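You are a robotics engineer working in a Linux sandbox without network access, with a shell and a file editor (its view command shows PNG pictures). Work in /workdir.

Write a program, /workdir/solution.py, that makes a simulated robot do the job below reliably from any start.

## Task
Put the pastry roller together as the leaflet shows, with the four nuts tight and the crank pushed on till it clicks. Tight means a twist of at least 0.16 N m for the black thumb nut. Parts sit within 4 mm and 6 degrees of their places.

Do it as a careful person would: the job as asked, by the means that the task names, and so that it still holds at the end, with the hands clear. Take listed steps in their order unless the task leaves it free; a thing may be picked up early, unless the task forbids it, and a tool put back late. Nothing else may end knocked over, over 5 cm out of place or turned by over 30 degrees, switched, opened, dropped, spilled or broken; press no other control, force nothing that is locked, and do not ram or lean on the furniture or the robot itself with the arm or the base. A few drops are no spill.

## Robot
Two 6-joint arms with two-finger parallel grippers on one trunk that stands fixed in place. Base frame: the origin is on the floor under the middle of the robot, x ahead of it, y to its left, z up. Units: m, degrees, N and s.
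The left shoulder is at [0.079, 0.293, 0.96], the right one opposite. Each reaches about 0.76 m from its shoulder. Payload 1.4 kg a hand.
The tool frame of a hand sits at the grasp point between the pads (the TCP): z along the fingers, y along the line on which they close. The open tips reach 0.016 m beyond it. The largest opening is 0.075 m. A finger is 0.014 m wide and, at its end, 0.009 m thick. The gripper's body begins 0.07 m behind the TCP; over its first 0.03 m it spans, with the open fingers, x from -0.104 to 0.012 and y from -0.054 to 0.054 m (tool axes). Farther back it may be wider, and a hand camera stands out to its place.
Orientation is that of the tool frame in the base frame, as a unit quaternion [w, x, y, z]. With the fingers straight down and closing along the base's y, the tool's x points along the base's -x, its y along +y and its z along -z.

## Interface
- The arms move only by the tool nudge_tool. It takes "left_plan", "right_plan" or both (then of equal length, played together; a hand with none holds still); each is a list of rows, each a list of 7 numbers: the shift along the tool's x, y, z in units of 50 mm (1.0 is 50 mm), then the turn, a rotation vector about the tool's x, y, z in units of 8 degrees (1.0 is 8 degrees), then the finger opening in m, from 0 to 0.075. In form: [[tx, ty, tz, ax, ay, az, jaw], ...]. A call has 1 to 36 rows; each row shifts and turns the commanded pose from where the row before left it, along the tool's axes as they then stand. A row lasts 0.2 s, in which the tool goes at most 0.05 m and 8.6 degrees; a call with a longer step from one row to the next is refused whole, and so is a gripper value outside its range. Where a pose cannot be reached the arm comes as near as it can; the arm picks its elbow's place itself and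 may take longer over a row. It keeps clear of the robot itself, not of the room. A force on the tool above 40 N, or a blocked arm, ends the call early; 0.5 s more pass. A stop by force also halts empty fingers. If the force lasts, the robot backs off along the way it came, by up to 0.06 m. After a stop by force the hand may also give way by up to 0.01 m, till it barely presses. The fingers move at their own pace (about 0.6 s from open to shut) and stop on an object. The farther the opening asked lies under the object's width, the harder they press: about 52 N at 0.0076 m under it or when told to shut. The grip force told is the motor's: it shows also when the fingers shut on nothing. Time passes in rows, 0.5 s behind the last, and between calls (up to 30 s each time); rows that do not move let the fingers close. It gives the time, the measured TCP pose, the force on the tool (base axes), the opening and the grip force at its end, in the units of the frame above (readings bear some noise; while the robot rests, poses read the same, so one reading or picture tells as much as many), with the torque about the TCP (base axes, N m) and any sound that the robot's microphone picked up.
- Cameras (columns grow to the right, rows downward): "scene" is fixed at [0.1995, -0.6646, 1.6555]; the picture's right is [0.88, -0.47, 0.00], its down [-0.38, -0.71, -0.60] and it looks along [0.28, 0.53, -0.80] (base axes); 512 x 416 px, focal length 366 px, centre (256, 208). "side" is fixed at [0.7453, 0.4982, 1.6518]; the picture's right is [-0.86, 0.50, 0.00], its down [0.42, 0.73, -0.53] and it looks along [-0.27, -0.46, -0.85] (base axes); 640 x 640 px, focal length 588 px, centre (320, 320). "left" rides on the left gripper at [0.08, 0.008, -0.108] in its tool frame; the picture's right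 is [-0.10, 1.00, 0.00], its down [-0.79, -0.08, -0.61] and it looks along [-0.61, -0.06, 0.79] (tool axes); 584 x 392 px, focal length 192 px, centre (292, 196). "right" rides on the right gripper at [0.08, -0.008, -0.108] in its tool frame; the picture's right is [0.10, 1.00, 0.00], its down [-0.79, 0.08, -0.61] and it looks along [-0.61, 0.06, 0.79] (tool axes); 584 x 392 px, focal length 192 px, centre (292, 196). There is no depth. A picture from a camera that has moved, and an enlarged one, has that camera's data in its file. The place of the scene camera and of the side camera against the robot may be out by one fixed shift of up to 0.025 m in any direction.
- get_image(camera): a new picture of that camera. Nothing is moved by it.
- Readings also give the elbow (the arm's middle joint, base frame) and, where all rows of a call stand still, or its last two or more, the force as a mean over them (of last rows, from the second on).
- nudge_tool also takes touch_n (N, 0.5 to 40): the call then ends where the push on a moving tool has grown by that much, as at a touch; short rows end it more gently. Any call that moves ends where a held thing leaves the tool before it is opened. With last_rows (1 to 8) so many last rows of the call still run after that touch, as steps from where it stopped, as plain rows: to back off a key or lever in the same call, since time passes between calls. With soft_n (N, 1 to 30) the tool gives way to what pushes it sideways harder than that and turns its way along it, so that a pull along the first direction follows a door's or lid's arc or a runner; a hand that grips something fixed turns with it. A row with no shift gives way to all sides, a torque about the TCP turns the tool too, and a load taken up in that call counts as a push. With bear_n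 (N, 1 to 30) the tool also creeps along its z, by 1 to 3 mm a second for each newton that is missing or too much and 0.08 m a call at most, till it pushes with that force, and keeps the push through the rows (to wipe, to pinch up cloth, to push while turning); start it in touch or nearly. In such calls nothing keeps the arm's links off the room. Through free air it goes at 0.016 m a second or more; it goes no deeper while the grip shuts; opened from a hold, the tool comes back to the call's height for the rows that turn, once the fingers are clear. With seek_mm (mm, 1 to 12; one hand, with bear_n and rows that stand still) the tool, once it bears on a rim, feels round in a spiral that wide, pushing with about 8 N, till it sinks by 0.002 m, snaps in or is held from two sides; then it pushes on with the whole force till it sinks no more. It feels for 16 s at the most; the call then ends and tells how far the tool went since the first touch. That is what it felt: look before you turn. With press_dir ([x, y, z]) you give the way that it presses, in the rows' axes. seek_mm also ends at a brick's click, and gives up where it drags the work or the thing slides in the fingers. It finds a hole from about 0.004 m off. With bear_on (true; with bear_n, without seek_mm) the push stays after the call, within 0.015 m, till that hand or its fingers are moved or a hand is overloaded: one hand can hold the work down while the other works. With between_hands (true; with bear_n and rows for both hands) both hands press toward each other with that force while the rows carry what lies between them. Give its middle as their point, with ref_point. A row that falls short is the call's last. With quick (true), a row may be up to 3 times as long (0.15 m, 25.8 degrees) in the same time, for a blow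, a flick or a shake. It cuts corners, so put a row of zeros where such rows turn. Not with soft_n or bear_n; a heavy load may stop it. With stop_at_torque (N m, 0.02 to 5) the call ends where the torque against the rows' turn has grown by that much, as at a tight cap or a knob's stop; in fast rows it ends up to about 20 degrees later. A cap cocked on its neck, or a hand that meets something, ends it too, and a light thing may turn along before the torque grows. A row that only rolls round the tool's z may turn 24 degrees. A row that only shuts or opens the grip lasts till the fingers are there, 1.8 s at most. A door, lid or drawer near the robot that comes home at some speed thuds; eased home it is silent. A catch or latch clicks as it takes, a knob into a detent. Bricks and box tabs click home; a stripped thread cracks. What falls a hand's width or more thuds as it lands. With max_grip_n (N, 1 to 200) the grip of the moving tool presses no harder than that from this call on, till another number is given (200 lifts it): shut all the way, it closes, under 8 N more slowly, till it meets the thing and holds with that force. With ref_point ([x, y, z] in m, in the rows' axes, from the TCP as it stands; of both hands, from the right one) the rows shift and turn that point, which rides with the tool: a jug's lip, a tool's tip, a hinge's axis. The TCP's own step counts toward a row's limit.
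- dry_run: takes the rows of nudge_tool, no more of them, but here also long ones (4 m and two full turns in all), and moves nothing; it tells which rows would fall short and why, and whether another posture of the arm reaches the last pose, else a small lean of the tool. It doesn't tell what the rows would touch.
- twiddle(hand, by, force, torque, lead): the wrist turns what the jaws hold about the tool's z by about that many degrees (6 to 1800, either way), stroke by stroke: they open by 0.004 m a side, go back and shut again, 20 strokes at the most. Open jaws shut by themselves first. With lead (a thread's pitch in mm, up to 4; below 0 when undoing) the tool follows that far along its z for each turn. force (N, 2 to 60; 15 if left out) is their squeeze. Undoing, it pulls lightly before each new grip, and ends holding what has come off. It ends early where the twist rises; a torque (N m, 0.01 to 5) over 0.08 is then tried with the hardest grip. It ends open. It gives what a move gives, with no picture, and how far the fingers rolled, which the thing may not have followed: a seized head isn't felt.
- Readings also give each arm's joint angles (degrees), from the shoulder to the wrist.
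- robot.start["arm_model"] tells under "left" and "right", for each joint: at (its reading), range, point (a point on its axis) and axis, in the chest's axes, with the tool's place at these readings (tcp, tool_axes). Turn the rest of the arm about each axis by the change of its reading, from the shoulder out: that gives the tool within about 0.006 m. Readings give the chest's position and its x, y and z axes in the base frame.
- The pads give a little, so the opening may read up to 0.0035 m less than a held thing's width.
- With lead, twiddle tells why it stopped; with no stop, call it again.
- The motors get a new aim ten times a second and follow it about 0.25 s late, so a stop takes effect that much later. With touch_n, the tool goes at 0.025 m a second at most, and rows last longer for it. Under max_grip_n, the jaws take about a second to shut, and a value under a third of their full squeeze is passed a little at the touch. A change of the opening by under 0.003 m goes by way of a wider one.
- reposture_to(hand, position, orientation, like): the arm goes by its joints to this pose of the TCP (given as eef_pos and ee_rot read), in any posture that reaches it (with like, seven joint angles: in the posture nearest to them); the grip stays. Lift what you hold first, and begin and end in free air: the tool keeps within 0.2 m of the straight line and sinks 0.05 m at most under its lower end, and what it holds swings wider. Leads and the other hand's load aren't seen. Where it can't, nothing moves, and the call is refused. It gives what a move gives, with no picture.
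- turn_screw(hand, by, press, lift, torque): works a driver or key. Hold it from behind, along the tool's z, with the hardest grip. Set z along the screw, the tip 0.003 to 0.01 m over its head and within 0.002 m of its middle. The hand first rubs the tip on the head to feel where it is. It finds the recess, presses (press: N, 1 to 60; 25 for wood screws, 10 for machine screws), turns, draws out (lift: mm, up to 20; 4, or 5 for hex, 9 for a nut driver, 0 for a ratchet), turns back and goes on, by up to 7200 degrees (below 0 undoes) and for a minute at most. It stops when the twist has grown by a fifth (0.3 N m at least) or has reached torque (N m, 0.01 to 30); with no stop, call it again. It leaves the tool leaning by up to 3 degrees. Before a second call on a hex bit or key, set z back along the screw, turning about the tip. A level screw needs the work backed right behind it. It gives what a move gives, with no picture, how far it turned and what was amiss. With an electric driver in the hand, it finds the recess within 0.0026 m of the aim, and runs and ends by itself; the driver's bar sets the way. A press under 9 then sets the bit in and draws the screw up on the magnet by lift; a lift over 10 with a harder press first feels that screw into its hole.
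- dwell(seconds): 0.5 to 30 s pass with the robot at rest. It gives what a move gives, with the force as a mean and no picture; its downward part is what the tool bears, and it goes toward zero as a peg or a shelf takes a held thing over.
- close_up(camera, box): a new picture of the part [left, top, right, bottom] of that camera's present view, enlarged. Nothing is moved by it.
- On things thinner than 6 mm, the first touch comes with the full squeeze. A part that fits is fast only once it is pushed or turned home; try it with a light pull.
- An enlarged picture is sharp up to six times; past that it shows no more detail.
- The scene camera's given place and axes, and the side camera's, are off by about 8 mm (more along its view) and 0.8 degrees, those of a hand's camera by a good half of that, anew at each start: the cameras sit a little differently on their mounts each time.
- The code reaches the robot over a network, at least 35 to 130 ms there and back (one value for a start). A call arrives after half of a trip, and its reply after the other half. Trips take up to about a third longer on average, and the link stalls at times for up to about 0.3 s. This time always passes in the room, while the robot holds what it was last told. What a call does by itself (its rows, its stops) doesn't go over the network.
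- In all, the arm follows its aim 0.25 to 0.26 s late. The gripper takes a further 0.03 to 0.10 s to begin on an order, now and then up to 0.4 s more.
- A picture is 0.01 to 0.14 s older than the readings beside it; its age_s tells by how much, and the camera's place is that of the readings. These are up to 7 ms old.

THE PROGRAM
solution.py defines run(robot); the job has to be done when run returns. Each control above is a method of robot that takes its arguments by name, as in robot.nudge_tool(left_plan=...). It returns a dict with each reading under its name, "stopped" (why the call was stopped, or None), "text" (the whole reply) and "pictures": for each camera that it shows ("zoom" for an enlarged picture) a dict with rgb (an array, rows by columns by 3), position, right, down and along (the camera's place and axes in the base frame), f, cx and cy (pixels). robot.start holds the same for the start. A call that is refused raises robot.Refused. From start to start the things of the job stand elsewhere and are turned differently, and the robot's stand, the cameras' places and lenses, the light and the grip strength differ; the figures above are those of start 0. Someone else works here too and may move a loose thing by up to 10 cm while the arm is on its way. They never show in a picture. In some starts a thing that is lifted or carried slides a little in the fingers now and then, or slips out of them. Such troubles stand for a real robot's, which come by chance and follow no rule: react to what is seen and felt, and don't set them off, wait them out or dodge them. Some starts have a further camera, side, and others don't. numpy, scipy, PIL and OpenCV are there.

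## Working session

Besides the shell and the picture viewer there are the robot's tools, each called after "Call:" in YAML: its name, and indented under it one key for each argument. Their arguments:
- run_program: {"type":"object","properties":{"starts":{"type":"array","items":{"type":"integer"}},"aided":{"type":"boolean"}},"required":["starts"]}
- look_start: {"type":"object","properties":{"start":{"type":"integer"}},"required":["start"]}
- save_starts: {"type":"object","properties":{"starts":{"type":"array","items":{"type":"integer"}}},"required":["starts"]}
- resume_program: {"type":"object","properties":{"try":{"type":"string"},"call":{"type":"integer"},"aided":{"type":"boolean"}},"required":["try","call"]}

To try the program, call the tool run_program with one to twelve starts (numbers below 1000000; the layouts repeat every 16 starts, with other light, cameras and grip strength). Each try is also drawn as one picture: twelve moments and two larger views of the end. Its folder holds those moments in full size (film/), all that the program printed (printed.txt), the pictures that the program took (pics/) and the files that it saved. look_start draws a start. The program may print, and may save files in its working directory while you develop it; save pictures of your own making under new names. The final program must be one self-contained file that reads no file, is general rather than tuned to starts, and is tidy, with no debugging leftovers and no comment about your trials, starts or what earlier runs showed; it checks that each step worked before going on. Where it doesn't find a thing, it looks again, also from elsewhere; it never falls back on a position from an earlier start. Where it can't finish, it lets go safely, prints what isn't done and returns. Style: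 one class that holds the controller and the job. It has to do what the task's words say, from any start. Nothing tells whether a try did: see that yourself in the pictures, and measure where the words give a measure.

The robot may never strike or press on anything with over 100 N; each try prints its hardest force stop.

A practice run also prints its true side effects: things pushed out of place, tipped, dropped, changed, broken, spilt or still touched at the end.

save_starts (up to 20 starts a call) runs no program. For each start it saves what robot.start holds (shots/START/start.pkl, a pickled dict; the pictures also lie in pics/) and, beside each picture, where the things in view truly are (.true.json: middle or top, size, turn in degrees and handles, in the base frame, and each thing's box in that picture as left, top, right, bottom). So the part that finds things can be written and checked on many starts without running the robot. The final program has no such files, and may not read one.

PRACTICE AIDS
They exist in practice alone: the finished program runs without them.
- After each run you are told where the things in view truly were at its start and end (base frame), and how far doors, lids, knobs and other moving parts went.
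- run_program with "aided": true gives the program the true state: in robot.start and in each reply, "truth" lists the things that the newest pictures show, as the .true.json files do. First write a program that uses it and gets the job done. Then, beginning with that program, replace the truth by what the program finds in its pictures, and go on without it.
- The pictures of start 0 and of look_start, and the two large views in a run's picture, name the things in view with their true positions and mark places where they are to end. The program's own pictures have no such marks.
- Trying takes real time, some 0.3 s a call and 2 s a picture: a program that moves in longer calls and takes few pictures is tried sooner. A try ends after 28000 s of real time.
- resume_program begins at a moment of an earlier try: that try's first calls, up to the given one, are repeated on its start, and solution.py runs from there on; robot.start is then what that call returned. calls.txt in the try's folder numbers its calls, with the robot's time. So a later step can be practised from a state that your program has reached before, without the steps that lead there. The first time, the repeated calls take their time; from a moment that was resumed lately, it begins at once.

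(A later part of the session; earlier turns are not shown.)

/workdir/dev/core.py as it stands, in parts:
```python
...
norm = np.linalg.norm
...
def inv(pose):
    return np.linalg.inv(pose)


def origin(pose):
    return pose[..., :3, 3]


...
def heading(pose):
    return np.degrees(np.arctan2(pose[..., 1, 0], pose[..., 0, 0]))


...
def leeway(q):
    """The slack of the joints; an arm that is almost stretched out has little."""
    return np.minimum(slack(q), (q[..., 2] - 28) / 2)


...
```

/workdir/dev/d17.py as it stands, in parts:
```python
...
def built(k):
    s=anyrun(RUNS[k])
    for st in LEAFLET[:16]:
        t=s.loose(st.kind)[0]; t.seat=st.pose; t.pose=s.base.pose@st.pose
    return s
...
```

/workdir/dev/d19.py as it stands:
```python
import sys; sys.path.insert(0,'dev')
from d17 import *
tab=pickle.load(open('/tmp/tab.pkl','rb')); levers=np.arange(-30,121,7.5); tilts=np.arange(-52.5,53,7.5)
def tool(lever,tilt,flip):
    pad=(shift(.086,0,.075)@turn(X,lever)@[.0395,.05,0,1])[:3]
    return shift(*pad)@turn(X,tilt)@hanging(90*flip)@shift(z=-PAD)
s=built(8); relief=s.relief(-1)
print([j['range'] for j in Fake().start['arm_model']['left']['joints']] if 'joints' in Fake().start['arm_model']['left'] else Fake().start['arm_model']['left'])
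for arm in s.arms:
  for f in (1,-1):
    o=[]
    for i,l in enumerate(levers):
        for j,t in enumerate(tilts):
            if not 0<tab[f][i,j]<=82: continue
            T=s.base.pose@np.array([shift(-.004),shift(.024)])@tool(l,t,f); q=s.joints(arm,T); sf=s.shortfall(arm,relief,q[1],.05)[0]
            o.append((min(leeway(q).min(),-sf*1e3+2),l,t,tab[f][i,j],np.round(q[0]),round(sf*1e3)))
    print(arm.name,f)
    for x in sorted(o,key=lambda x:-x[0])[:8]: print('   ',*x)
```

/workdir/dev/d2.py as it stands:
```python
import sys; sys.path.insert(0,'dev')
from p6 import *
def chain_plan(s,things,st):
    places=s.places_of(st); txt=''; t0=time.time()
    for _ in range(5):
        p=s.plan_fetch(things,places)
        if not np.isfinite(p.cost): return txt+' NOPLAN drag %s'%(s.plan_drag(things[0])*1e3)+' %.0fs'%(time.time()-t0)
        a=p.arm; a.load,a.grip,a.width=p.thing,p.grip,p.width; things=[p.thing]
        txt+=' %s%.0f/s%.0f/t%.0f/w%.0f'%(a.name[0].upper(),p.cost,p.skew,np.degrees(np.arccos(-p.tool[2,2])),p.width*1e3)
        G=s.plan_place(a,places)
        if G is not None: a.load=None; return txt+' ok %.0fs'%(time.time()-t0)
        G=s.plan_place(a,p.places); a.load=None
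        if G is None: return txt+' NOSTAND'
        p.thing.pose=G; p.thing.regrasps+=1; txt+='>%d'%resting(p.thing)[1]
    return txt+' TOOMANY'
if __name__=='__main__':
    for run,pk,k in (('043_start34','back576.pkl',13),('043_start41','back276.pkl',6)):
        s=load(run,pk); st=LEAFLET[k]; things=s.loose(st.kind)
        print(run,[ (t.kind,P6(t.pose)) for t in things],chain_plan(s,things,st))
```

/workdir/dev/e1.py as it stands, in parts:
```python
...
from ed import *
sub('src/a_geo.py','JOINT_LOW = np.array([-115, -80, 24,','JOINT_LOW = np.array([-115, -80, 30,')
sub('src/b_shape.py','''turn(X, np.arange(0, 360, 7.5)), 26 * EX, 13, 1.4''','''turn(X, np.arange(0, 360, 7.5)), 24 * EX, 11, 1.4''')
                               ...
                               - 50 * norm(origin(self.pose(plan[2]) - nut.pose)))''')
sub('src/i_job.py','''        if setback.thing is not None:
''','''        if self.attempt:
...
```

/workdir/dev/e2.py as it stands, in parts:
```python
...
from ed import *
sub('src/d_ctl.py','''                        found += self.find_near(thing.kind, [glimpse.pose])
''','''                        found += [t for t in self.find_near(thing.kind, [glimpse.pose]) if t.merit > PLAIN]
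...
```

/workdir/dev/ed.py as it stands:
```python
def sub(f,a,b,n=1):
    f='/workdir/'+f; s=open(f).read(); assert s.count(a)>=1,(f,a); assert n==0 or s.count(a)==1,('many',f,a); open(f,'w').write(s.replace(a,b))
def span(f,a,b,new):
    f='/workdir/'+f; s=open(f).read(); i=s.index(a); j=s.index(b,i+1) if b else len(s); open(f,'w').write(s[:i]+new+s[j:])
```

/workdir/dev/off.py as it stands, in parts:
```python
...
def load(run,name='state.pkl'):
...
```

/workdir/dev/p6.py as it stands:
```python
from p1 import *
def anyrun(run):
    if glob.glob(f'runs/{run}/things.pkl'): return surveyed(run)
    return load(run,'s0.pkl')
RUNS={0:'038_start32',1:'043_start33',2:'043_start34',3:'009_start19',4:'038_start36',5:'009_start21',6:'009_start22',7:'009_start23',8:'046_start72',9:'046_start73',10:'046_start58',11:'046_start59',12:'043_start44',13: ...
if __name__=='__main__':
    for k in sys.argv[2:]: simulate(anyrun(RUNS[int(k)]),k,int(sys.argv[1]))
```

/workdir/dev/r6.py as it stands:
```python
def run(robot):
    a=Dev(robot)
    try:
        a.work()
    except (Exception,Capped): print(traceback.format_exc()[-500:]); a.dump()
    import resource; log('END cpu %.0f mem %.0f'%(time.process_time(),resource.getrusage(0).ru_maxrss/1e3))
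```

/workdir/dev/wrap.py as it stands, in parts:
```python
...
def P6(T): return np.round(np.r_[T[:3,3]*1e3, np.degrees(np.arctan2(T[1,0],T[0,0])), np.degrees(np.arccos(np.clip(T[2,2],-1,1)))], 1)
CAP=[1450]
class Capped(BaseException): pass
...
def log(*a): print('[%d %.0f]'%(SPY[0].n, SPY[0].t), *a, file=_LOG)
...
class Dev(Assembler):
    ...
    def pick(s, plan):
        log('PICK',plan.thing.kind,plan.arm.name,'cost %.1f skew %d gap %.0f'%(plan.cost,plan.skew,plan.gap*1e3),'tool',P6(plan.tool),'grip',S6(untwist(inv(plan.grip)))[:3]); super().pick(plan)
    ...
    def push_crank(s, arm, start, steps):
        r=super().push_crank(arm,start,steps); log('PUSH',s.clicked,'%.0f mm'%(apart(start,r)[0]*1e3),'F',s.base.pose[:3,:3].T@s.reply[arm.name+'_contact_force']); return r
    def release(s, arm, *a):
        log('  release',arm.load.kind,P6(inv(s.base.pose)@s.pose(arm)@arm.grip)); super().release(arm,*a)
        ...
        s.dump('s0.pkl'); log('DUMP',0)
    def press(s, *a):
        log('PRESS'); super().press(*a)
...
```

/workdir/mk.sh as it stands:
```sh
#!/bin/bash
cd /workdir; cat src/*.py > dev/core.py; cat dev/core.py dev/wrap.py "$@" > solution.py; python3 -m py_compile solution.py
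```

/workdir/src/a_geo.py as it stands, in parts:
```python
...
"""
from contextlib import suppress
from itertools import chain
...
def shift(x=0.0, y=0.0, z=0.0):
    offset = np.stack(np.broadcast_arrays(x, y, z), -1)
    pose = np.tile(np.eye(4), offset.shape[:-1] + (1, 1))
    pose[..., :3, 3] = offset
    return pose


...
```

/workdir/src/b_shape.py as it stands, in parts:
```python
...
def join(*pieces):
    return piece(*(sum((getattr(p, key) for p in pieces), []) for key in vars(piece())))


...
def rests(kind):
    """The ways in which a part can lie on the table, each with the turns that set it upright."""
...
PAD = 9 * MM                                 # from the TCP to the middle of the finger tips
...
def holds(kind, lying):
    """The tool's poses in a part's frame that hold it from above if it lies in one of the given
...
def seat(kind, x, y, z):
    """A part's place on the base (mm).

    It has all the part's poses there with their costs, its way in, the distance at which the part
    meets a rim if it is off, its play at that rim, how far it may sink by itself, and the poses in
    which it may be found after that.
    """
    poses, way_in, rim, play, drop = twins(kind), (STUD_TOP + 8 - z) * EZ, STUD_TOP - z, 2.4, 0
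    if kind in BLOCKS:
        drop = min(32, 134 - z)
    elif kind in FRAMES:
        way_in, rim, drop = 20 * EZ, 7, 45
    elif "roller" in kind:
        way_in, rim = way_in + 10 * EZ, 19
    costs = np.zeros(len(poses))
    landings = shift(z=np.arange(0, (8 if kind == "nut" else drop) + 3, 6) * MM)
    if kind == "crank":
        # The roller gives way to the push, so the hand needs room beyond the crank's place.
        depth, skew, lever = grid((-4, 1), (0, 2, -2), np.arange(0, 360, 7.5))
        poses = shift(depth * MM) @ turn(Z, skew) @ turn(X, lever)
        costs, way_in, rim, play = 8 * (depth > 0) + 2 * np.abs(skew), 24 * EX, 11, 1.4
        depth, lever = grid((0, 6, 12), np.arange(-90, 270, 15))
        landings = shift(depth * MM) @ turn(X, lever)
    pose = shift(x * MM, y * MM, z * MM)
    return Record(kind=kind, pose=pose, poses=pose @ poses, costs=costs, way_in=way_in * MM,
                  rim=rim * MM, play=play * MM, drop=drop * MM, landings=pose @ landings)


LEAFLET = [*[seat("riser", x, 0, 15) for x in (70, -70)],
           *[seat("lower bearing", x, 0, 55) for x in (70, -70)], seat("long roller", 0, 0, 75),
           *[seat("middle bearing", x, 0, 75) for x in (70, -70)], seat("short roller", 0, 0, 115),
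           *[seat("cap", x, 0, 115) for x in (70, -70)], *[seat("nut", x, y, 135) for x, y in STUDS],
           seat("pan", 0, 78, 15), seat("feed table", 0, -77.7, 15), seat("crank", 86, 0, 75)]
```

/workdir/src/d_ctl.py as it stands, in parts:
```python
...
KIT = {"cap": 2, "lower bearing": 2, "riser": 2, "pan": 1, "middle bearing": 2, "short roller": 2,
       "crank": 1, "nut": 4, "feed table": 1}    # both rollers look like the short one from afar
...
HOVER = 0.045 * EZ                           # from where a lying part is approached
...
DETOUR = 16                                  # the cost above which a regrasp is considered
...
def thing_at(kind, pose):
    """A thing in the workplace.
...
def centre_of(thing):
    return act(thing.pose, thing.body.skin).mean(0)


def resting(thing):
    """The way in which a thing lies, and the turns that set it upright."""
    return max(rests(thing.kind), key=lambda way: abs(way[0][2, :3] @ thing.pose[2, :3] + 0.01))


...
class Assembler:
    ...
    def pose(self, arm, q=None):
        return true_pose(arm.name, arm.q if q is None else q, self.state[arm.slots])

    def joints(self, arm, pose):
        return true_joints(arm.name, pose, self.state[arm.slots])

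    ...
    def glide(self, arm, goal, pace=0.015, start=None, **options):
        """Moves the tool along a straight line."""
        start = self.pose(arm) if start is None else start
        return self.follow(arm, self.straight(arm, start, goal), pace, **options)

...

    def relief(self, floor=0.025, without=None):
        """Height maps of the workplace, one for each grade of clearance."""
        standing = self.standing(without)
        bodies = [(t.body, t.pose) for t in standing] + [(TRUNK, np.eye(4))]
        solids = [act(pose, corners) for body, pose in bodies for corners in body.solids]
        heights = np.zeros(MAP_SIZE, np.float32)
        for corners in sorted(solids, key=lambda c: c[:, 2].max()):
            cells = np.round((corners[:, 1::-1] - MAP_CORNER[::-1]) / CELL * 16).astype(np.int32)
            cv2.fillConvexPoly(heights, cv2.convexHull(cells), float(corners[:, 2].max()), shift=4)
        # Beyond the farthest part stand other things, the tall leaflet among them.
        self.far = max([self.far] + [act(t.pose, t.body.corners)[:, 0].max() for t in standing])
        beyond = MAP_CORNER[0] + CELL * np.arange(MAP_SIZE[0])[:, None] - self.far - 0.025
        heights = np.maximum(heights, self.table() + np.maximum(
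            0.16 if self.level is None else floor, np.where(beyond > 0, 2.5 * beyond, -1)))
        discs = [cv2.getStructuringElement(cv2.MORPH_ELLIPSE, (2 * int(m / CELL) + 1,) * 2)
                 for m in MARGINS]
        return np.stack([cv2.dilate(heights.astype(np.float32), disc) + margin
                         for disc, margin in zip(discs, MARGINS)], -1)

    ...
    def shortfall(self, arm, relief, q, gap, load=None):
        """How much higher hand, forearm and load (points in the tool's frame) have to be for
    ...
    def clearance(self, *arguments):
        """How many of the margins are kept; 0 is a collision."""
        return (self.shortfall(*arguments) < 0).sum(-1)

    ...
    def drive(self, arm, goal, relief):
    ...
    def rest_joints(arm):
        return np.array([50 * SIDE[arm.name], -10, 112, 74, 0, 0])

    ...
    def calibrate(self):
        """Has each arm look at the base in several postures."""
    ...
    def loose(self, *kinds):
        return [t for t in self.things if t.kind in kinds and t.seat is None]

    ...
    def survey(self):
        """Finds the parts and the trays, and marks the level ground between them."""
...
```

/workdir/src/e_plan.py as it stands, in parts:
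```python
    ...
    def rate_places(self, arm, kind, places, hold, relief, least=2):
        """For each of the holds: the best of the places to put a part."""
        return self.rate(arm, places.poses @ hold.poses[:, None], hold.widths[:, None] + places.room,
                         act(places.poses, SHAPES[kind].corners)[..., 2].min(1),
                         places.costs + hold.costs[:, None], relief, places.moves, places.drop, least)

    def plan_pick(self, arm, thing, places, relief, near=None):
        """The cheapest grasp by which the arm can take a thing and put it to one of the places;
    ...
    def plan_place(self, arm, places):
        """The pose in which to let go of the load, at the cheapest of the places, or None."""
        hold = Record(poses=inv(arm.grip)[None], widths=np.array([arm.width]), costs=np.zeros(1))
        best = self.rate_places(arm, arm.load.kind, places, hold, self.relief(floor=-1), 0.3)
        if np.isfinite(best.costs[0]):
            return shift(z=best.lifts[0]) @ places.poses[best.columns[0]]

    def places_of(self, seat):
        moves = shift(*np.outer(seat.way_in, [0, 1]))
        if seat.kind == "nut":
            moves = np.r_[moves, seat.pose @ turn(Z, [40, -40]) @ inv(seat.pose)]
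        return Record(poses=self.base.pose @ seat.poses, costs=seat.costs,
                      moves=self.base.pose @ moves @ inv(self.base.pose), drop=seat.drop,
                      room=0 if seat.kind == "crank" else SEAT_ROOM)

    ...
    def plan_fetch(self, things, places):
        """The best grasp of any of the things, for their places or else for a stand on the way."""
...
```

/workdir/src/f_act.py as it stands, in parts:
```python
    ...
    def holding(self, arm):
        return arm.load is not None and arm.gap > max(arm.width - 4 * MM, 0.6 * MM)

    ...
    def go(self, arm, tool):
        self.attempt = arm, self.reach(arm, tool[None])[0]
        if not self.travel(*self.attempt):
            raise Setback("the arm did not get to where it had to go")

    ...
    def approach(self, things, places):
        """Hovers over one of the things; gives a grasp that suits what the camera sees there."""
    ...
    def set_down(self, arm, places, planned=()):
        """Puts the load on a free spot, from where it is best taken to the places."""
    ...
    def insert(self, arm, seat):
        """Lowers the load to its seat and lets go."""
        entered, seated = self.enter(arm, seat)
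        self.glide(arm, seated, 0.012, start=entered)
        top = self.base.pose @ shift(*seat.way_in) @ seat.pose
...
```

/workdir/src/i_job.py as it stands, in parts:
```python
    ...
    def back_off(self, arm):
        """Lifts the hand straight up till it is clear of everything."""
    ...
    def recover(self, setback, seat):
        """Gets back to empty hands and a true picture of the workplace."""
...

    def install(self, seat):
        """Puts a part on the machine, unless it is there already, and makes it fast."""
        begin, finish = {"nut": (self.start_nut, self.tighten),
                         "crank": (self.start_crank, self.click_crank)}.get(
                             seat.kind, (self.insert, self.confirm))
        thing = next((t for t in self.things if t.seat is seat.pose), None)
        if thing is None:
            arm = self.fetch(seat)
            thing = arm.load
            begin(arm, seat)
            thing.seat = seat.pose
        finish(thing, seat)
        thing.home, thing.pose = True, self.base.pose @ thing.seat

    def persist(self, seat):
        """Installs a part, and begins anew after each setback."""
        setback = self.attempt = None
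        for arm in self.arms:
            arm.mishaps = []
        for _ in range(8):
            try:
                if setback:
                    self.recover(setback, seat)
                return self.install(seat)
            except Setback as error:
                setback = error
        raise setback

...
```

```bash
cd /workdir && export OMP_NUM_THREADS=1 && cat > dev/d25.py <<'EOF'
import sys; sys.path.insert(0,'dev')
from d17 import *
for k in map(int,sys.argv[1:]):
    s=built(k); st=LEAFLET[16]; t=s.loose('crank')[0]; print('LAYOUT',k,P6(s.base.pose),P6(t.pose),resting(t)[0][2,:3])
    relief=s.relief(-1); pl=s.places_of(st)
    for rest,_ in rests('crank'):
      hold=holds(t.kind,rest[None])
      for arm in s.arms:
       for least in (2,0):
        b=s.rate_places(arm,t.kind,pl,hold,relief,least); o=np.argsort(b.costs)
        print(' rest',rest[2,2].round(),arm.name,least,np.isfinite(b.costs).sum(),'of',len(o))
        for i in o[:3]:
            if np.isfinite(b.costs[i]):
                T=pl.poses[b.columns[i]]@hold.poses[i]; q=s.joints(arm,T); L=inv(s.base.pose)@T; C=st.poses[b.columns[i]]
                print('    w%.0f cost %.1f x %.0f skew %.0f lever %.0f'%(hold.widths[i]*1e3,b.costs[i],C[0,3]*1e3,heading(C),(b.columns[i]*7.5+180)%360-180),'pad',(hold.poses[i]@[0,0,PAD,1])[:3]*1e3,'z',L[:3,2],'x',L[:3,0],np.round(q),'lee %.1f'%leeway(q),'sf',s.shortfall(arm,relief,q,hold.widths[i])*1e3)
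EOF
python3 dev/d25.py 8; python3 dev/d19.py | tail -40
```

```text
LAYOUT 8 [ 362.5 -265.1  744.2   87.1    0. ] [ 441.9 -611.   761.   -90.4    3.5] [ 0.   -0.03  1.  ]
 rest 1.0 left 2 42 of 210
    w51 cost 9.1 x 82 skew 0 lever 8 pad [39.5 53.   0. ] z [-0.   -0.5  -0.87] x [-0.   -0.87  0.5 ] [-73.  48.  82.  40. -29. 114.] lee 3.2 sf [-55.41 -38.05  85.64 104.64]
    w51 cost 9.7 x 82 skew 0 lever 8 pad [39.5 50.   0. ] z [-0.   -0.61 -0.79] x [-0.   -0.79  0.61] [-74.  48.  85.  33. -36. 114.] lee 3.3 sf [-20.39 -16.89  87.6  105.29]
    w51 cost 9.8 x 82 skew 0 lever 15 pad [39.5 53.   0. ] z [-0.   -0.61 -0.79] x [-0.   -0.79  0.61] [-75.  47.  85.  34. -36. 114.] lee 3.5 sf [-27.59 -11.39  77.57  98.09]
 rest 1.0 left 0 50 of 210
    w51 cost 8.8 x 82 skew 0 lever 8 pad [39.5 50.   0. ] z [-0.   -0.38 -0.92] x [-0.   -0.92  0.38] [-71.  48.  76.  46. -22. 115.] lee 1.9 sf [-55.88 -52.38  87.26 104.62]
    w51 cost 8.9 x 82 skew 0 lever 8 pad [39.5 53.   0. ] z [-0.   -0.38 -0.92] x [-0.   -0.92  0.38] [-71.  48.  77.  46. -22. 115.] lee 2.3 sf [-56.27 -52.77  86.87 104.23]
    w51 cost 8.9 x 82 skew 0 lever 15 pad [39.5 50.   0. ] z [-0.   -0.38 -0.92] x [-0.   -0.92  0.38] [-70.  48.  76.  47. -22. 115.] lee 1.8 sf [-62.3  -58.8   82.63  98.2 ]
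 rest 1.0 right 2 11 of 210
    w51 cost 13.7 x 82 skew -2 lever 30 pad [39.5 53.   3. ] z [-0.01 -0.38 -0.92] x [ 0.03  0.92 -0.38] [ 34.   6. 128.  26.  12.  35.] lee 41.6 sf [-1.54 46.49 68.26 82.05]
    w51 cost 16.6 x 87 skew 0 lever 52 pad [39.5 50.   0. ] z [-0. -0. -1.] x [ 0.  1. -0.] [ 27.  24. 103.  52.  -2.  28.] lee 34.9 sf [-1.57 11.13 57.33 69.33]
    w51 cost 16.8 x 87 skew 0 lever 45 pad [39.5 50.   3. ] z [-0. -0. -1.] x [ 0.  1. -0.] [ 27.  23. 104.  51.  -2.  28.] lee 35.5 sf [-3.98 13.32 59.52 71.52]
 rest 1.0 right 0 11 of 210
    w51 cost 13.7 x 82 skew -2 lever 30 pad [39.5 53.   3. ] z [-0.01 -0.38 -0.92] x [ 0.03  0.92 -0.38] [ 34.   6. 128.  26.  12.  35.] lee 41.6 sf [-1.54 46.49 68.26 82.05]
    w51 cost 16.6 x 87 skew 0 lever 52 pad [39.5 50.   0. ] z [-0. -0. -1.] x [ 0.  1. -0.] [ 27.  24. 103.  52.  -2.  28.] lee 34.9 sf [-1.57 11.13 57.33 69.33]
    w51 cost 16.8 x 87 skew 0 lever 45 pad [39.5 50.   3. ] z [-0. -0. -1.] x [ 0.  1. -0.] [ 27.  23. 104.  51.  -2.  28.] lee 35.5 sf [-3.98 13.32 59.52 71.52]
 rest -1.0 left 2 29 of 210
    w51 cost 10.8 x 82 skew 0 lever 98 pad [39.5 50.   0. ] z [-0.   -0.61 -0.79] x [-0.    0.79 -0.61] [-61.  52.  57.  50. -32. -51.] lee 14.5 sf [-2.31 18.94 41.72 62.24]
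    w51 cost 10.8 x 82 skew 0 lever 98 pad [39.5 50.   3. ] z [-0.   -0.61 -0.79] x [-0.    0.79 -0.61] [-61.  52.  56.  50. -32. -51.] lee 14.2 sf [-1.92 35.11 42.11 62.63]
    w51 cost 10.8 x 82 skew 0 lever 105 pad [39.5 50.   0. ] z [-0.   -0.61 -0.79] x [-0.    0.79 -0.61] [-60.  53.  56.  50. -32. -50.] lee 13.8 sf [-1.03 35.99 51.52 63.52]
 rest -1.0 left 0 29 of 210
    w51 cost 10.8 x 82 skew 0 lever 98 pad [39.5 50.   0. ] z [-0.   -0.61 -0.79] x [-0.    0.79 -0.61] [-61.  52.  57.  50. -32. -51.] lee 14.5 sf [-2.31 18.94 41.72 62.24]
    w51 cost 10.8 x 82 skew 0 lever 98 pad [39.5 50.   3. ] z [-0.   -0.61 -0.79] x [-0.    0.79 -0.61] [-61.  52.  56.  50. -32. -51.] lee 14.2 sf [-1.92 35.11 42.11 62.63]
    w51 cost 10.8 x 82 skew 0 lever 105 pad [39.5 50.   0. ] z [-0.   -0.61 -0.79] x [-0.    0.79 -0.61] [-60.  53.  56.  50. -32. -50.] lee 13.8 sf [-1.03 35.99 51.52 63.52]
 rest -1.0 right 2 35 of 210
    w51 cost 3.7 x 82 skew 0 lever 158 pad [39.5 50.   3. ] z [-0.    0.13 -0.99] x [-0.    0.99  0.13] [20. 47. 73. 66. -5. 21.] lee 20.7 sf [-67.01  -2.35  79.67  93.49]
    w51 cost 3.7 x 82 skew 0 lever 165 pad [39.5 50.   0. ] z [-0.    0.13 -0.99] x [-0.    0.99  0.13] [20. 47. 73. 66. -5. 21.] lee 21.1 sf [-63.59 -60.09  83.09  96.91]
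    w51 cost 3.7 x 82 skew 0 lever 172 pad [39.5 50.   3. ] z [-0.    0.13 -0.99] x [-0.    0.99  0.13] [20. 48. 73. 64. -5. 21.] lee 22.5 sf [-54.2  -50.7   92.48 106.3 ]
 rest -1.0 right 0 35 of 210
    w51 cost 3.7 x 82 skew 0 lever 158 pad [39.5 50.   3. ] z [-0.    0.13 -0.99] x [-0.    0.99  0.13] [20. 47. 73. 66. -5. 21.] lee 20.7 sf [-67.01  -2.35  79.67  93.49]
    w51 cost 3.7 x 82 skew 0 lever 165 pad [39.5 50.   0. ] z [-0.    0.13 -0.99] x [-0.    0.99  0.13] [20. 47. 73. 66. -5. 21.] lee 21.1 sf [-63.59 -60.09  83.09  96.91]
    w51 cost 3.7 x 82 skew 0 lever 172 pad [39.5 50.   3. ] z [-0.    0.13 -0.99] x [-0.    0.99  0.13] [20. 48. 73. 64. -5. 21.] lee 22.5 sf [-54.2  -50.7   92.48 106.3 ]
 rest 0.0 left 2 4 of 60
    w26 cost 13.4 x 82 skew 0 lever -90 pad [12.  0.  0.] z [-0.79 -0.   -0.61] x [ 0.61 -0.   -0.79] [-49.  47.  88.   2.  32.  31.] lee 29.8 sf [-46.01  81.71  99.81 111.81]
    w26 cost 16.0 x 82 skew 0 lever 90 pad [12.  0.  0.] z [-0.79 -0.   -0.61] x [ 0.61 -0.   -0.79] [-49.  47.  88.   2.  32.  31.] lee 29.8 sf [-46.01  81.71  99.81 111.81]
    w26 cost 17.1 x 82 skew 0 lever 90 pad [12.  0.  0.] z [-0.87 -0.   -0.5 ] x [ 0.5  -0.   -0.87] [-48.  46.  95. -12.  37.  27.] lee 33.5 sf [-27.03  80.44  99.56 111.56]
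 rest 0.0 left 0 4 of 60
    w26 cost 13.4 x 82 skew 0 lever -90 pad [12.  0.  0.] z [-0.79 -0.   -0.61] x [ 0.61 -0.   -0.79] [-49.  47.  88.   2.  32.  31.] lee 29.8 sf [-46.01  81.71  99.81 111.81]
    w26 cost 16.0 x 82 skew 0 lever 90 pad [12.  0.  0.] z [-0.79 -0.   -0.61] x [ 0.61 -0.   -0.79] [-49.  47.  88.   2.  32.  31.] lee 29.8 sf [-46.01  81.71  99.81 111.81]
    w26 cost 17.1 x 82 skew 0 lever 90 pad [12.  0.  0.] z [-0.87 -0.   -0.5 ] x [ 0.5  -0.   -0.87] [-48.  46.  95. -12.  37.  27.] lee 33.5 sf [-27.03  80.44  99.56 111.56]
 rest 0.0 right 2 5 of 60
    w26 cost 10.0 x 82 skew 0 lever -90 pad [12.  0.  0.] z [-0.38 -0.   -0.92] x [-0.92  0.    0.38] [ 37.  41.  94.  59.  15. -49.] lee 27.5 sf [-45.37  86.79  95.58 111.15]
    w26 cost 10.6 x 82 skew 0 lever -90 pad [12.  0.  0.] z [-0.5  -0.   -0.87] x [-0.87  0.    0.5 ] [ 39.  46.  88.  66.  20. -46.] lee 21.2 sf [-51.73  85.57  94.9  111.57]
    w26 cost 11.4 x 82 skew 0 lever -98 pad [12.  0.  0.] z [-0.61 -0.1  -0.79] x [-0.79  0.08  0.6 ] [ 42.  49.  87.  67.  28. -37.] lee 20.3 sf [-44.67  87.13  96.89 114.58]
 rest 0.0 right 0 5 of 60
    w26 cost 10.0 x 82 skew 0 lever -90 pad [12.  0.  0.] z [-0.38 -0.   -0.92] x [-0.92  0.    0.38] [ 37.  41.  94.  59.  15. -49.] lee 27.5 sf [-45.37  86.79  95.58 111.15]
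    w26 cost 10.6 x 82 skew 0 lever -90 pad [12.  0.  0.] z [-0.5  -0.   -0.87] x [-0.87  0.    0.5 ] [ 39.  46.  88.  66.  20. -46.] lee 21.2 sf [-51.73  85.57  94.9  111.57]
    w26 cost 11.4 x 82 skew 0 lever -98 pad [12.  0.  0.] z [-0.61 -0.1  -0.79] x [-0.79  0.08  0.6 ] [ 42.  49.  87.  67.  28. -37.] lee 20.3 sf [-44.67  87.13  96.89 114.58]
{'at': [19.61, 18.37, 0.0, 86.61, 74.71, 89.63, 19.68], 'range': [[-148.0, 173.0], [-88.0, 118.0], [0.0, 0.0], [2.0, 175.0], [-88.0, 88.0], [2.0, 178.0], [-118.0, 118.0]], 'point': [[0.06, 0.3, -0.0409], [0.0788, 0.2933, 0.0], [0.0788, 0.2933, 0.0], [0.1572, 0.2653, 0.2505], [0.3947, 0.1807, 0.2452], [0.4323, 0.1673, 0.1714], [0.3952, 0.1803, 0.1359]], 'axis': [[0.0, 0.0, -1.0], [0.3357, 0.942, 0.0], [0.0, 0.0, 0.0], [0.3357, 0.942, 0.0], [0.3357, 0.942, 0.0], [0.942, -0.3357, 0.0055], [-0.003, 0.0079, 1.0]], 'slides': [False, False, False, False, False, False, False], 'tcp': [0.3516, 0.1792, 0.0048], 'tool_axes': [[-1.0, -0.0012, -0.003], [-0.0012, 1.0, -0.0079], [0.003, -0.0079, -1.0]]}
left 1
    1.9409641092488528 0.0 -37.5 70 [-75.  49.  86.  32. -36. 114.] -14
    1.8897102349975796 -7.5 -37.5 75 [-75.  50.  86.  31. -36. 114.] -7
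    1.8650607665153132 7.5 -37.5 75 [-74.  48.  85.  33. -36. 114.] -20
    1.7125067736087658 -15.0 -37.5 75 [-74.  51.  86.  30. -36. 114.] -1
    1.663719471532417 15.0 -37.5 75 [-74.  48.  85.  34. -36. 114.] -27
    1.5126026433588748 0.0 -30.0 70 [-73.  49.  82.  39. -29. 114.] -48
    1.4659722637013317 -7.5 -30.0 70 [-73.  49.  82.  38. -29. 114.] -42
    1.4431506223337607 7.5 -30.0 70 [-73.  48.  81.  40. -29. 114.] -55
left -1
    -33.01171544072825 7.5 -45.0 82 [-69.  46.  80.  33. -42. -57.] 35
    -33.04376948508275 97.5 45.0 82 [-44.  85.  13. 119.  26. -30.] -71
    -38.373084049724326 105.0 52.5 79 [-43.  88.  13. 125.  29. -26.] -60
    -38.374624120191655 97.5 52.5 82 [-43.  88.  13. 125.  29. -26.] -61
    -64.48808657035933 0.0 -52.5 70 [-71.  45.  86.  23. -49. -56.] 66
    -70.92149264663824 -7.5 -52.5 75 [-71.  46.  86.  22. -49. -56.] 73
    -76.86968356507637 -15.0 -52.5 75 [-71.  47.  87.  21. -49. -56.] 79
    -82.1370826837575 -22.5 -52.5 81 [-71.  48.  87.  20. -49. -56.] 84
right 1
    -11.742124817174442 7.5 -45.0 75 [  59.   11.  161.  -19.   36. -129.] 13
    -12.277897142359251 0.0 -37.5 70 [  55.    8.  158.   -9.   29. -129.] -14
    -12.358315477435639 -7.5 -37.5 75 [  55.   10.  158.  -12.   29. -129.] -7
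    -12.418169379705176 7.5 -37.5 75 [  55.    6.  158.   -7.   29. -129.] -20
    -12.656640998212112 -15.0 -37.5 75 [  55.   12.  159.  -15.   29. -130.] -1
    -12.7742425105358 15.0 -37.5 75 [  55.    4.  157.   -5.   29. -130.] -27
    -13.162587989055169 -22.5 -37.5 75 [  55.   14.  159.  -17.   29. -130.] 5
    -13.811498174380773 0.0 -30.0 70 [  52.    4.  154.    1.   22. -131.] -48
right -1
    -34.565000877569425 7.5 -45.0 82 [ 45.  -1. 151.  -6.  29.  37.] 37
    -36.84260839733618 97.5 45.0 82 [ 18.  84.  14. 124. -16.  13.] -47
    -41.24550027541471 105.0 52.5 79 [ 17.  88.  14. 128. -17.  11.] -5
    -41.373394703707845 97.5 52.5 82 [ 17.  87.  14. 128. -17.  11.] -9
    -64.77897270774896 0.0 -52.5 70 [ 49.   1. 157. -20.  36.  36.] 67
    -71.16171891881385 -7.5 -52.5 75 [ 49.   3. 158. -22.  36.  36.] 73
    -77.23550602304738 -15.0 -52.5 75 [ 48.   6. 158. -25.  36.  36.] 79
    -82.81991398466182 -22.5 -52.5 81 [ 48.   8. 158. -27.  36.  36.] 85
```

```bash
cd /workdir && export OMP_NUM_THREADS=1 && sed -i 's/costs, way_in, rim, play = 8 \* (depth > 0)/costs, way_in, rim, play = 14 * (depth > 0)/' src/b_shape.py && ./mk.sh dev/r6.py && (python3 dev/d24.py 8 8 11 > /tmp/a.txt & python3 dev/d24.py 2 12 10 > /tmp/b.txt; wait); cat /tmp/a.txt /tmp/b.txt
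cat > dev/d26.py <<'EOF'
import sys; sys.path.insert(0,'dev')
from d17 import *
for k in map(int,sys.argv[1:]):
    s=anyrun(RUNS[k]); b=origin(s.base.pose); out=[]
    for t in s.loose(*KIT):
        c=centre_of(t)
        if c[0]>.3: continue
        i=[x.kind for x in LEAFLET].index(t.kind); places=s.places_of(LEAFLET[i])
        r=s.relief(-1); now=min(s.plan_pick(a,t,places,r).cost for a in s.arms)
        n=len(s.things); s.things+=[thing_at(x.kind,s.base.pose@x.pose) for x in LEAFLET[:i]]; r=s.relief(-1); del s.things[n:]
        later=min(s.plan_pick(a,t,places,r).cost for a in s.arms)
        out.append('%s(%d,%d;%d) %.0f>%.0f'%(t.kind,c[0]*1e3,c[1]*1e3,norm((c-b)[:2])*1e3,now,later))
    print(k,' | '.join(out),flush=True)
EOF
(python3 dev/d26.py 0 1 2 3 4 5 6 7 > /tmp/a.txt & python3 dev/d26.py 8 9 10 11 12 13 14 15 > /tmp/b.txt; wait); cat /tmp/a.txt /tmp/b.txt
```

```text
8 30s  R26/s0/t12/w20 L13/s0/t17/w51 x 82 skew 0 lever -8 toolz [-0.   -0.38 -0.92] toolx [-0.   -0.92  0.38] q [-71.  49.  78.  45. -22. 115.] lee 2.4 robust 2020
8 28s  R26/s0/t12/w20 L13/s0/t17/w51 x 82 skew 0 lever -8 toolz [-0.   -0.38 -0.92] toolx [-0.   -0.92  0.38] q [-71.  49.  78.  45. -22. 115.] lee 2.4 robust 2020
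11 24s  R16/s0/t3/w20 R12/s0/t17/w51 x 82 skew 0 lever 53 toolz [-0.    0.61 -0.79] toolx [-0.   -0.79 -0.61] q [37. 30. 99. 18. 17. 25.] lee 35.4 robust 1920
2 9s  R15/s0/t19/w51 x 82 skew -0 lever -30 toolz [ 0.   -0.13 -0.99] toolx [-0.   -0.99  0.13] q [10. 68. 42. 77.  1. -3.] lee 6.8 robust 507
12 15s  R14/s0/t20/w51 x 82 skew -0 lever -30 toolz [ 0.   -0.13 -0.99] toolx [-0.   -0.99  0.13] q [  65.   40.   94.   46.    9. -107.] lee 9.6 robust 911
10 23s  R15/s0/t4/w20 R12/s0/t17/w51 x 82 skew -0 lever 15 toolz [-0. -0. -1.] toolx [-0. -1.  0.] q [ 9. 60. 46. 69.  0. 25.] lee 8.9 robust 2020
0 
1 nut(276,-27;165) 3>4
2 nut(269,223;382) 19>20 | nut(283,42;219) 2>4
3 nut(257,62;240) 11>12 | nut(259,207;378) 17>18
4 
5 nut(283,-39;193) 2>3
6 
7 cap(274,16;177) 4>13 | nut(280,125;280) 3>4
8 riser(298,171;441) 13>13 | nut(251,65;348) 3>4 | nut(281,-119;166) 2>3 | nut(266,273;547) 9>10
9 lower bearing(288,148;407) 5>5 | middle bearing(230,320;587) 8>9 | nut(237,78;353) 2>3 | nut(274,4;270) 2>3 | nut(195,-198;174) 10>18
10 riser(262,33;273) 10>10 | nut(290,334;473) 14>16 | nut(215,218;422) inf>inf | nut(232,435;589) inf>inf | nut(291,-44;221) 4>6
11 
12 lower bearing(201,103;198) 15>18 | riser(228,360;429) 8>8 | middle bearing(241,170;241) 2>2 | middle bearing(299,502;563) 2>2 | nut(276,300;363) 2>3 | nut(216,431;502) 2>3
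13 lower bearing(296,111;317) 5>5 | nut(262,295;501) 11>12 | nut(235,-138;188) 6>7
14 riser(283,232;445) 11>11 | middle bearing(251,334;552) 35>35
15 
```

```bash
cd /workdir && export OMP_NUM_THREADS=1 && cat > /tmp/e4.py <<'EOF'
import sys; sys.path.insert(0,'/workdir/dev')
from ed import *
sub('src/d_ctl.py','''    def relief(self, floor=0.025, without=None):
        """Height maps of the workplace, one for each grade of clearance."""
        standing = self.standing(without)
''','''    def relief(self, floor=0.025, without=None, coming=()):
        """Height maps of the workplace, one for each grade of clearance; the coming seats count
        as filled."""
        standing = self.standing(without) + [thing_at(s.kind, self.base.pose @ s.pose) for s in coming]
''')
sub('src/b_shape.py','''seat("crank", 86, 0, 75)]''','''seat("crank", 86, 0, 75)]
FIRST_STEP = {step.kind: number for number, step in reversed(list(enumerate(LEAFLET)))}''')
sub('src/i_job.py','''    def install(self, seat):''','''    def make_way(self, seat):
        """Moves those parts for a seat aside that the machine would shut in as it grows."""
        places, coming = self.places_of(seat), LEAFLET[:FIRST_STEP[seat.kind]]
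        for thing in self.loose(seat.kind):
            if thing.regrasps > 1 or norm(origin(thing.pose - self.base.pose)) > 0.22:
                continue
            reliefs = self.relief(-1), self.relief(-1, coming=coming)
            now, later = (min(self.plan_pick(arm, thing, places, relief).cost for arm in self.arms)
                          for relief in reliefs)
            if later > max(DETOUR, now + 5):
                thing.regrasps += 1
                stands = self.stands(thing, places, reliefs[1], resting(thing)[1])
                plan = self.approach([thing], stands)
                self.pick(plan)
                self.set_down(plan.arm, places, [stands])

    def install(self, seat):''')
span('src/i_job.py','    def persist(self, seat):',None,'''    def persist(self, task, seat):
        """Does a task for a seat, and begins anew after each setback."""
        setback = self.attempt = None
        for arm in self.arms:
            arm.mishaps = []
        for _ in range(8):
            try:
                if setback:
                    self.recover(setback, seat)
                return task(seat)
            except Setback as error:
                setback = error
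        raise setback

    def put_away(self, arm):
        """Puts the load on a free spot, or else lowers it till it touches and lets go."""
        try:
            self.set_down(arm, self.places_of(LEAFLET[FIRST_STEP[arm.load.kind]]))
        except Setback:
            self.glide(arm, shift(z=-0.25) @ self.pose(arm), touch_n=8)
            self.release(arm, HOVER)

    def retire(self):
        """Empties the hands and takes them away from the machine."""
        for arm in self.arms:
            with suppress(Setback):
                self.back_off(arm)
                if self.holding(arm):
                    self.put_away(arm)
        for arm in self.arms:
            with suppress(Setback):
                self.drive(arm, self.rest_joints(arm), self.relief())

    def work(self):
        """Does the whole job, or says what is left of it."""
        steps = list(LEAFLET)
        try:
            self.calibrate()
            self.survey()
            for number in FIRST_STEP.values():
                self.persist(self.make_way, LEAFLET[number])
            while steps:
                self.persist(self.install, steps[0])
                del steps[0]
        except (Setback, self.robot.Refused, np.linalg.LinAlgError) as error:
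            left = Counter(step.kind for step in steps)
            print(f"Stopped because {error}. Not done:",
                  ", ".join(f"{count} x {kind}" for kind, count in left.items()))
        self.retire()
''')
sub('src/a_geo.py','from contextlib import suppress','from collections import Counter\nfrom contextlib import suppress')
EOF
python3 /tmp/e4.py && ./mk.sh dev/r6.py && cat > dev/d26.py <<'EOF'
import sys; sys.path.insert(0,'dev')
from d17 import *
for k in map(int,sys.argv[1:]):
    s=anyrun(RUNS[k]); b=origin(s.base.pose); out=[]; t0=time.time()
    for t in s.loose(*KIT,'long roller'):
        c=origin(t.pose)
        if norm(c-b)>.24: continue
        i=FIRST_STEP[t.kind]; places=s.places_of(LEAFLET[i]); R=s.relief(-1),s.relief(-1,coming=LEAFLET[:i])
        now,later=(min(s.plan_pick(a,t,places,r).cost for a in s.arms) for r in R)
        out.append('%s(%d,%d;%d) %.0f>%.0f'%(t.kind,c[0]*1e3,c[1]*1e3,norm((c-b))*1e3,now,later))
        if later>max(DETOUR,now+5):
            t.regrasps+=1; st=s.stands(t,places,R[1],resting(t)[1]); p=s.plan_fetch([t],st); out[-1]+=' MOVE %.0f'%p.cost
            if np.isfinite(p.cost):
                a=p.arm; a.load,a.grip,a.width=p.thing,p.grip,p.width; G=s.plan_place(a,st); a.load=None; out[-1]+=' %s tool %s to %s'%(a.name,P6(p.tool),None if G is None else P6(G))
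    print(k,'%.0fs'%(time.time()-t0),' | '.join(out),flush=True)
EOF
(python3 dev/d26.py 0 1 2 3 4 5 6 7 > /tmp/a.txt & python3 dev/d26.py 8 9 10 11 12 13 14 15 > /tmp/b.txt; wait); cat /tmp/a.txt /tmp/b.txt
```

```text
0 12s riser(635,-152;219) 15>15 | nut(449,55;210) 6>8 | nut(566,-40;187) 7>9 | feed table(623,-260;234) 3>4
1 11s lower bearing(407,77;132) 13>13 | pan(642,0;208) 14>19 | nut(276,-27;165) 3>4 | feed table(520,-245;210) 1>3
2 10s cap(615,-62;200) 20>23 | cap(562,24;203) 10>12 | pan(488,-355;239) 3>4 | middle bearing(436,44;170) 3>3 | nut(283,42;220) 2>4
3 4s cap(544,-210;205) 2>5 | riser(381,67;230) 8>8
4 10s lower bearing(386,19;139) 7>7 | riser(452,116;237) 12>12 | nut(584,36;231) 18>19 | feed table(617,-56;213) 15>15
5 8s lower bearing(614,-34;216) 21>21 | pan(638,-179;202) 11>15 | nut(400,-11;151) 2>3 | nut(283,-39;193) 2>3
6 7s cap(626,3;223) 22>25 | lower bearing(447,42;153) 7>7 | pan(632,-201;219) 11>13
7 15s cap(275,17;177) 4>13 | cap(523,-4;238) 3>7 | riser(510,-112;180) 8>8 | riser(439,38;216) 9>9 | pan(393,-360;218) 2>3 | nut(368,21;175) 2>3 | feed table(541,-227;221) 1>3
8 6s lower bearing(446,-117;169) 4>4 | nut(281,-119;166) 2>3
9 61s cap(557,-120;236) 4>7 | pan(544,-313;193) 2>3 | middle bearing(362,-78;174) 2>2 | nut(195,-198;174) 10>18 MOVE 21 right tool [ 198.3 -200.4  767.3  150.   157.5] to [ 250.  -120.   739.5  120.     0. ] | feed table(439,-426;190) 1>3
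10 8s cap(575,78;176) 16>20 | middle bearing(429,81;185) 3>4 | nut(291,-43;221) 4>6 | feed table(581,-272;200) 2>3
11 7s cap(638,130;223) 10>12 | nut(485,233;165) 5>7 | feed table(625,10;216) 12>17
12 9s cap(542,-11;234) 6>10 | lower bearing(202,104;198) 15>18
13 8s cap(615,-226;201) 6>9 | lower bearing(401,47;229) 4>4 | nut(235,-138;188) 6>7
14 9s pan(486,-406;236) 2>3 | nut(439,-43;182) 2>3 | nut(303,0;214) 1>3 | feed table(589,-191;230) 7>8
15 2s nut(387,-71;165) 2>3
```

```bash
cd /workdir && export OMP_NUM_THREADS=1 && sed -i 's/if later > max(DETOUR, now + 5):/if later > max(DETOUR, now + 6):/' src/i_job.py && cat > /tmp/e5.py <<'EOF'
import sys; sys.path.insert(0,'/workdir/dev')
from ed import *
sub('dev/wrap.py','''        r=super().push_crank(arm,start,steps);''','''        if steps==5 and START in FORCE: steps=0
        r=super().push_crank(arm,start,steps);''')
sub('dev/wrap.py','CAP=[1450]','import os\nSTART=int(os.getcwd().split("start")[-1]) if "start" in os.getcwd() else -1\nFORCE=[]\nCAP=[1450]')
sub('dev/wrap.py','''    def press(s, *a):''','''    def make_way(s, seat):
        super().make_way(seat); log('MADE WAY',seat.kind)
    def press(s, *a):''')
EOF
python3 /tmp/e5.py && (echo 'FORCE[:]=[95,96,100]'; cat dev/r6.py) > dev/r21.py && ./mk.sh dev/r21.py && python3 -m pyflakes dev/core.py 2>&1 | head; rm -rf src_bak5; cp -r src src_bak5; python3 dev/p6.py 10 14 2>&1 | tail -3
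```

```text
python3.13: No module named pyflakes
14 16s base [ 358.9 -206.6  -87.6] nut: R3/s0/t1/w28 t0 210 l0@0 r210@0 | nut: R3/s0/t0/w28 t0 210 l0@0 r210@0 | nut: L10/s0/t37/w28 t37 120 l102@30 r210@0 | nut: L8/s0/t22/w28 t23 117 l111@20 r210@0 | pan: R3/s0/t3/w3 t0 | feed: R8/s8/t25/w54 t23 | cran: R6/s0/t14/w51 t15
```

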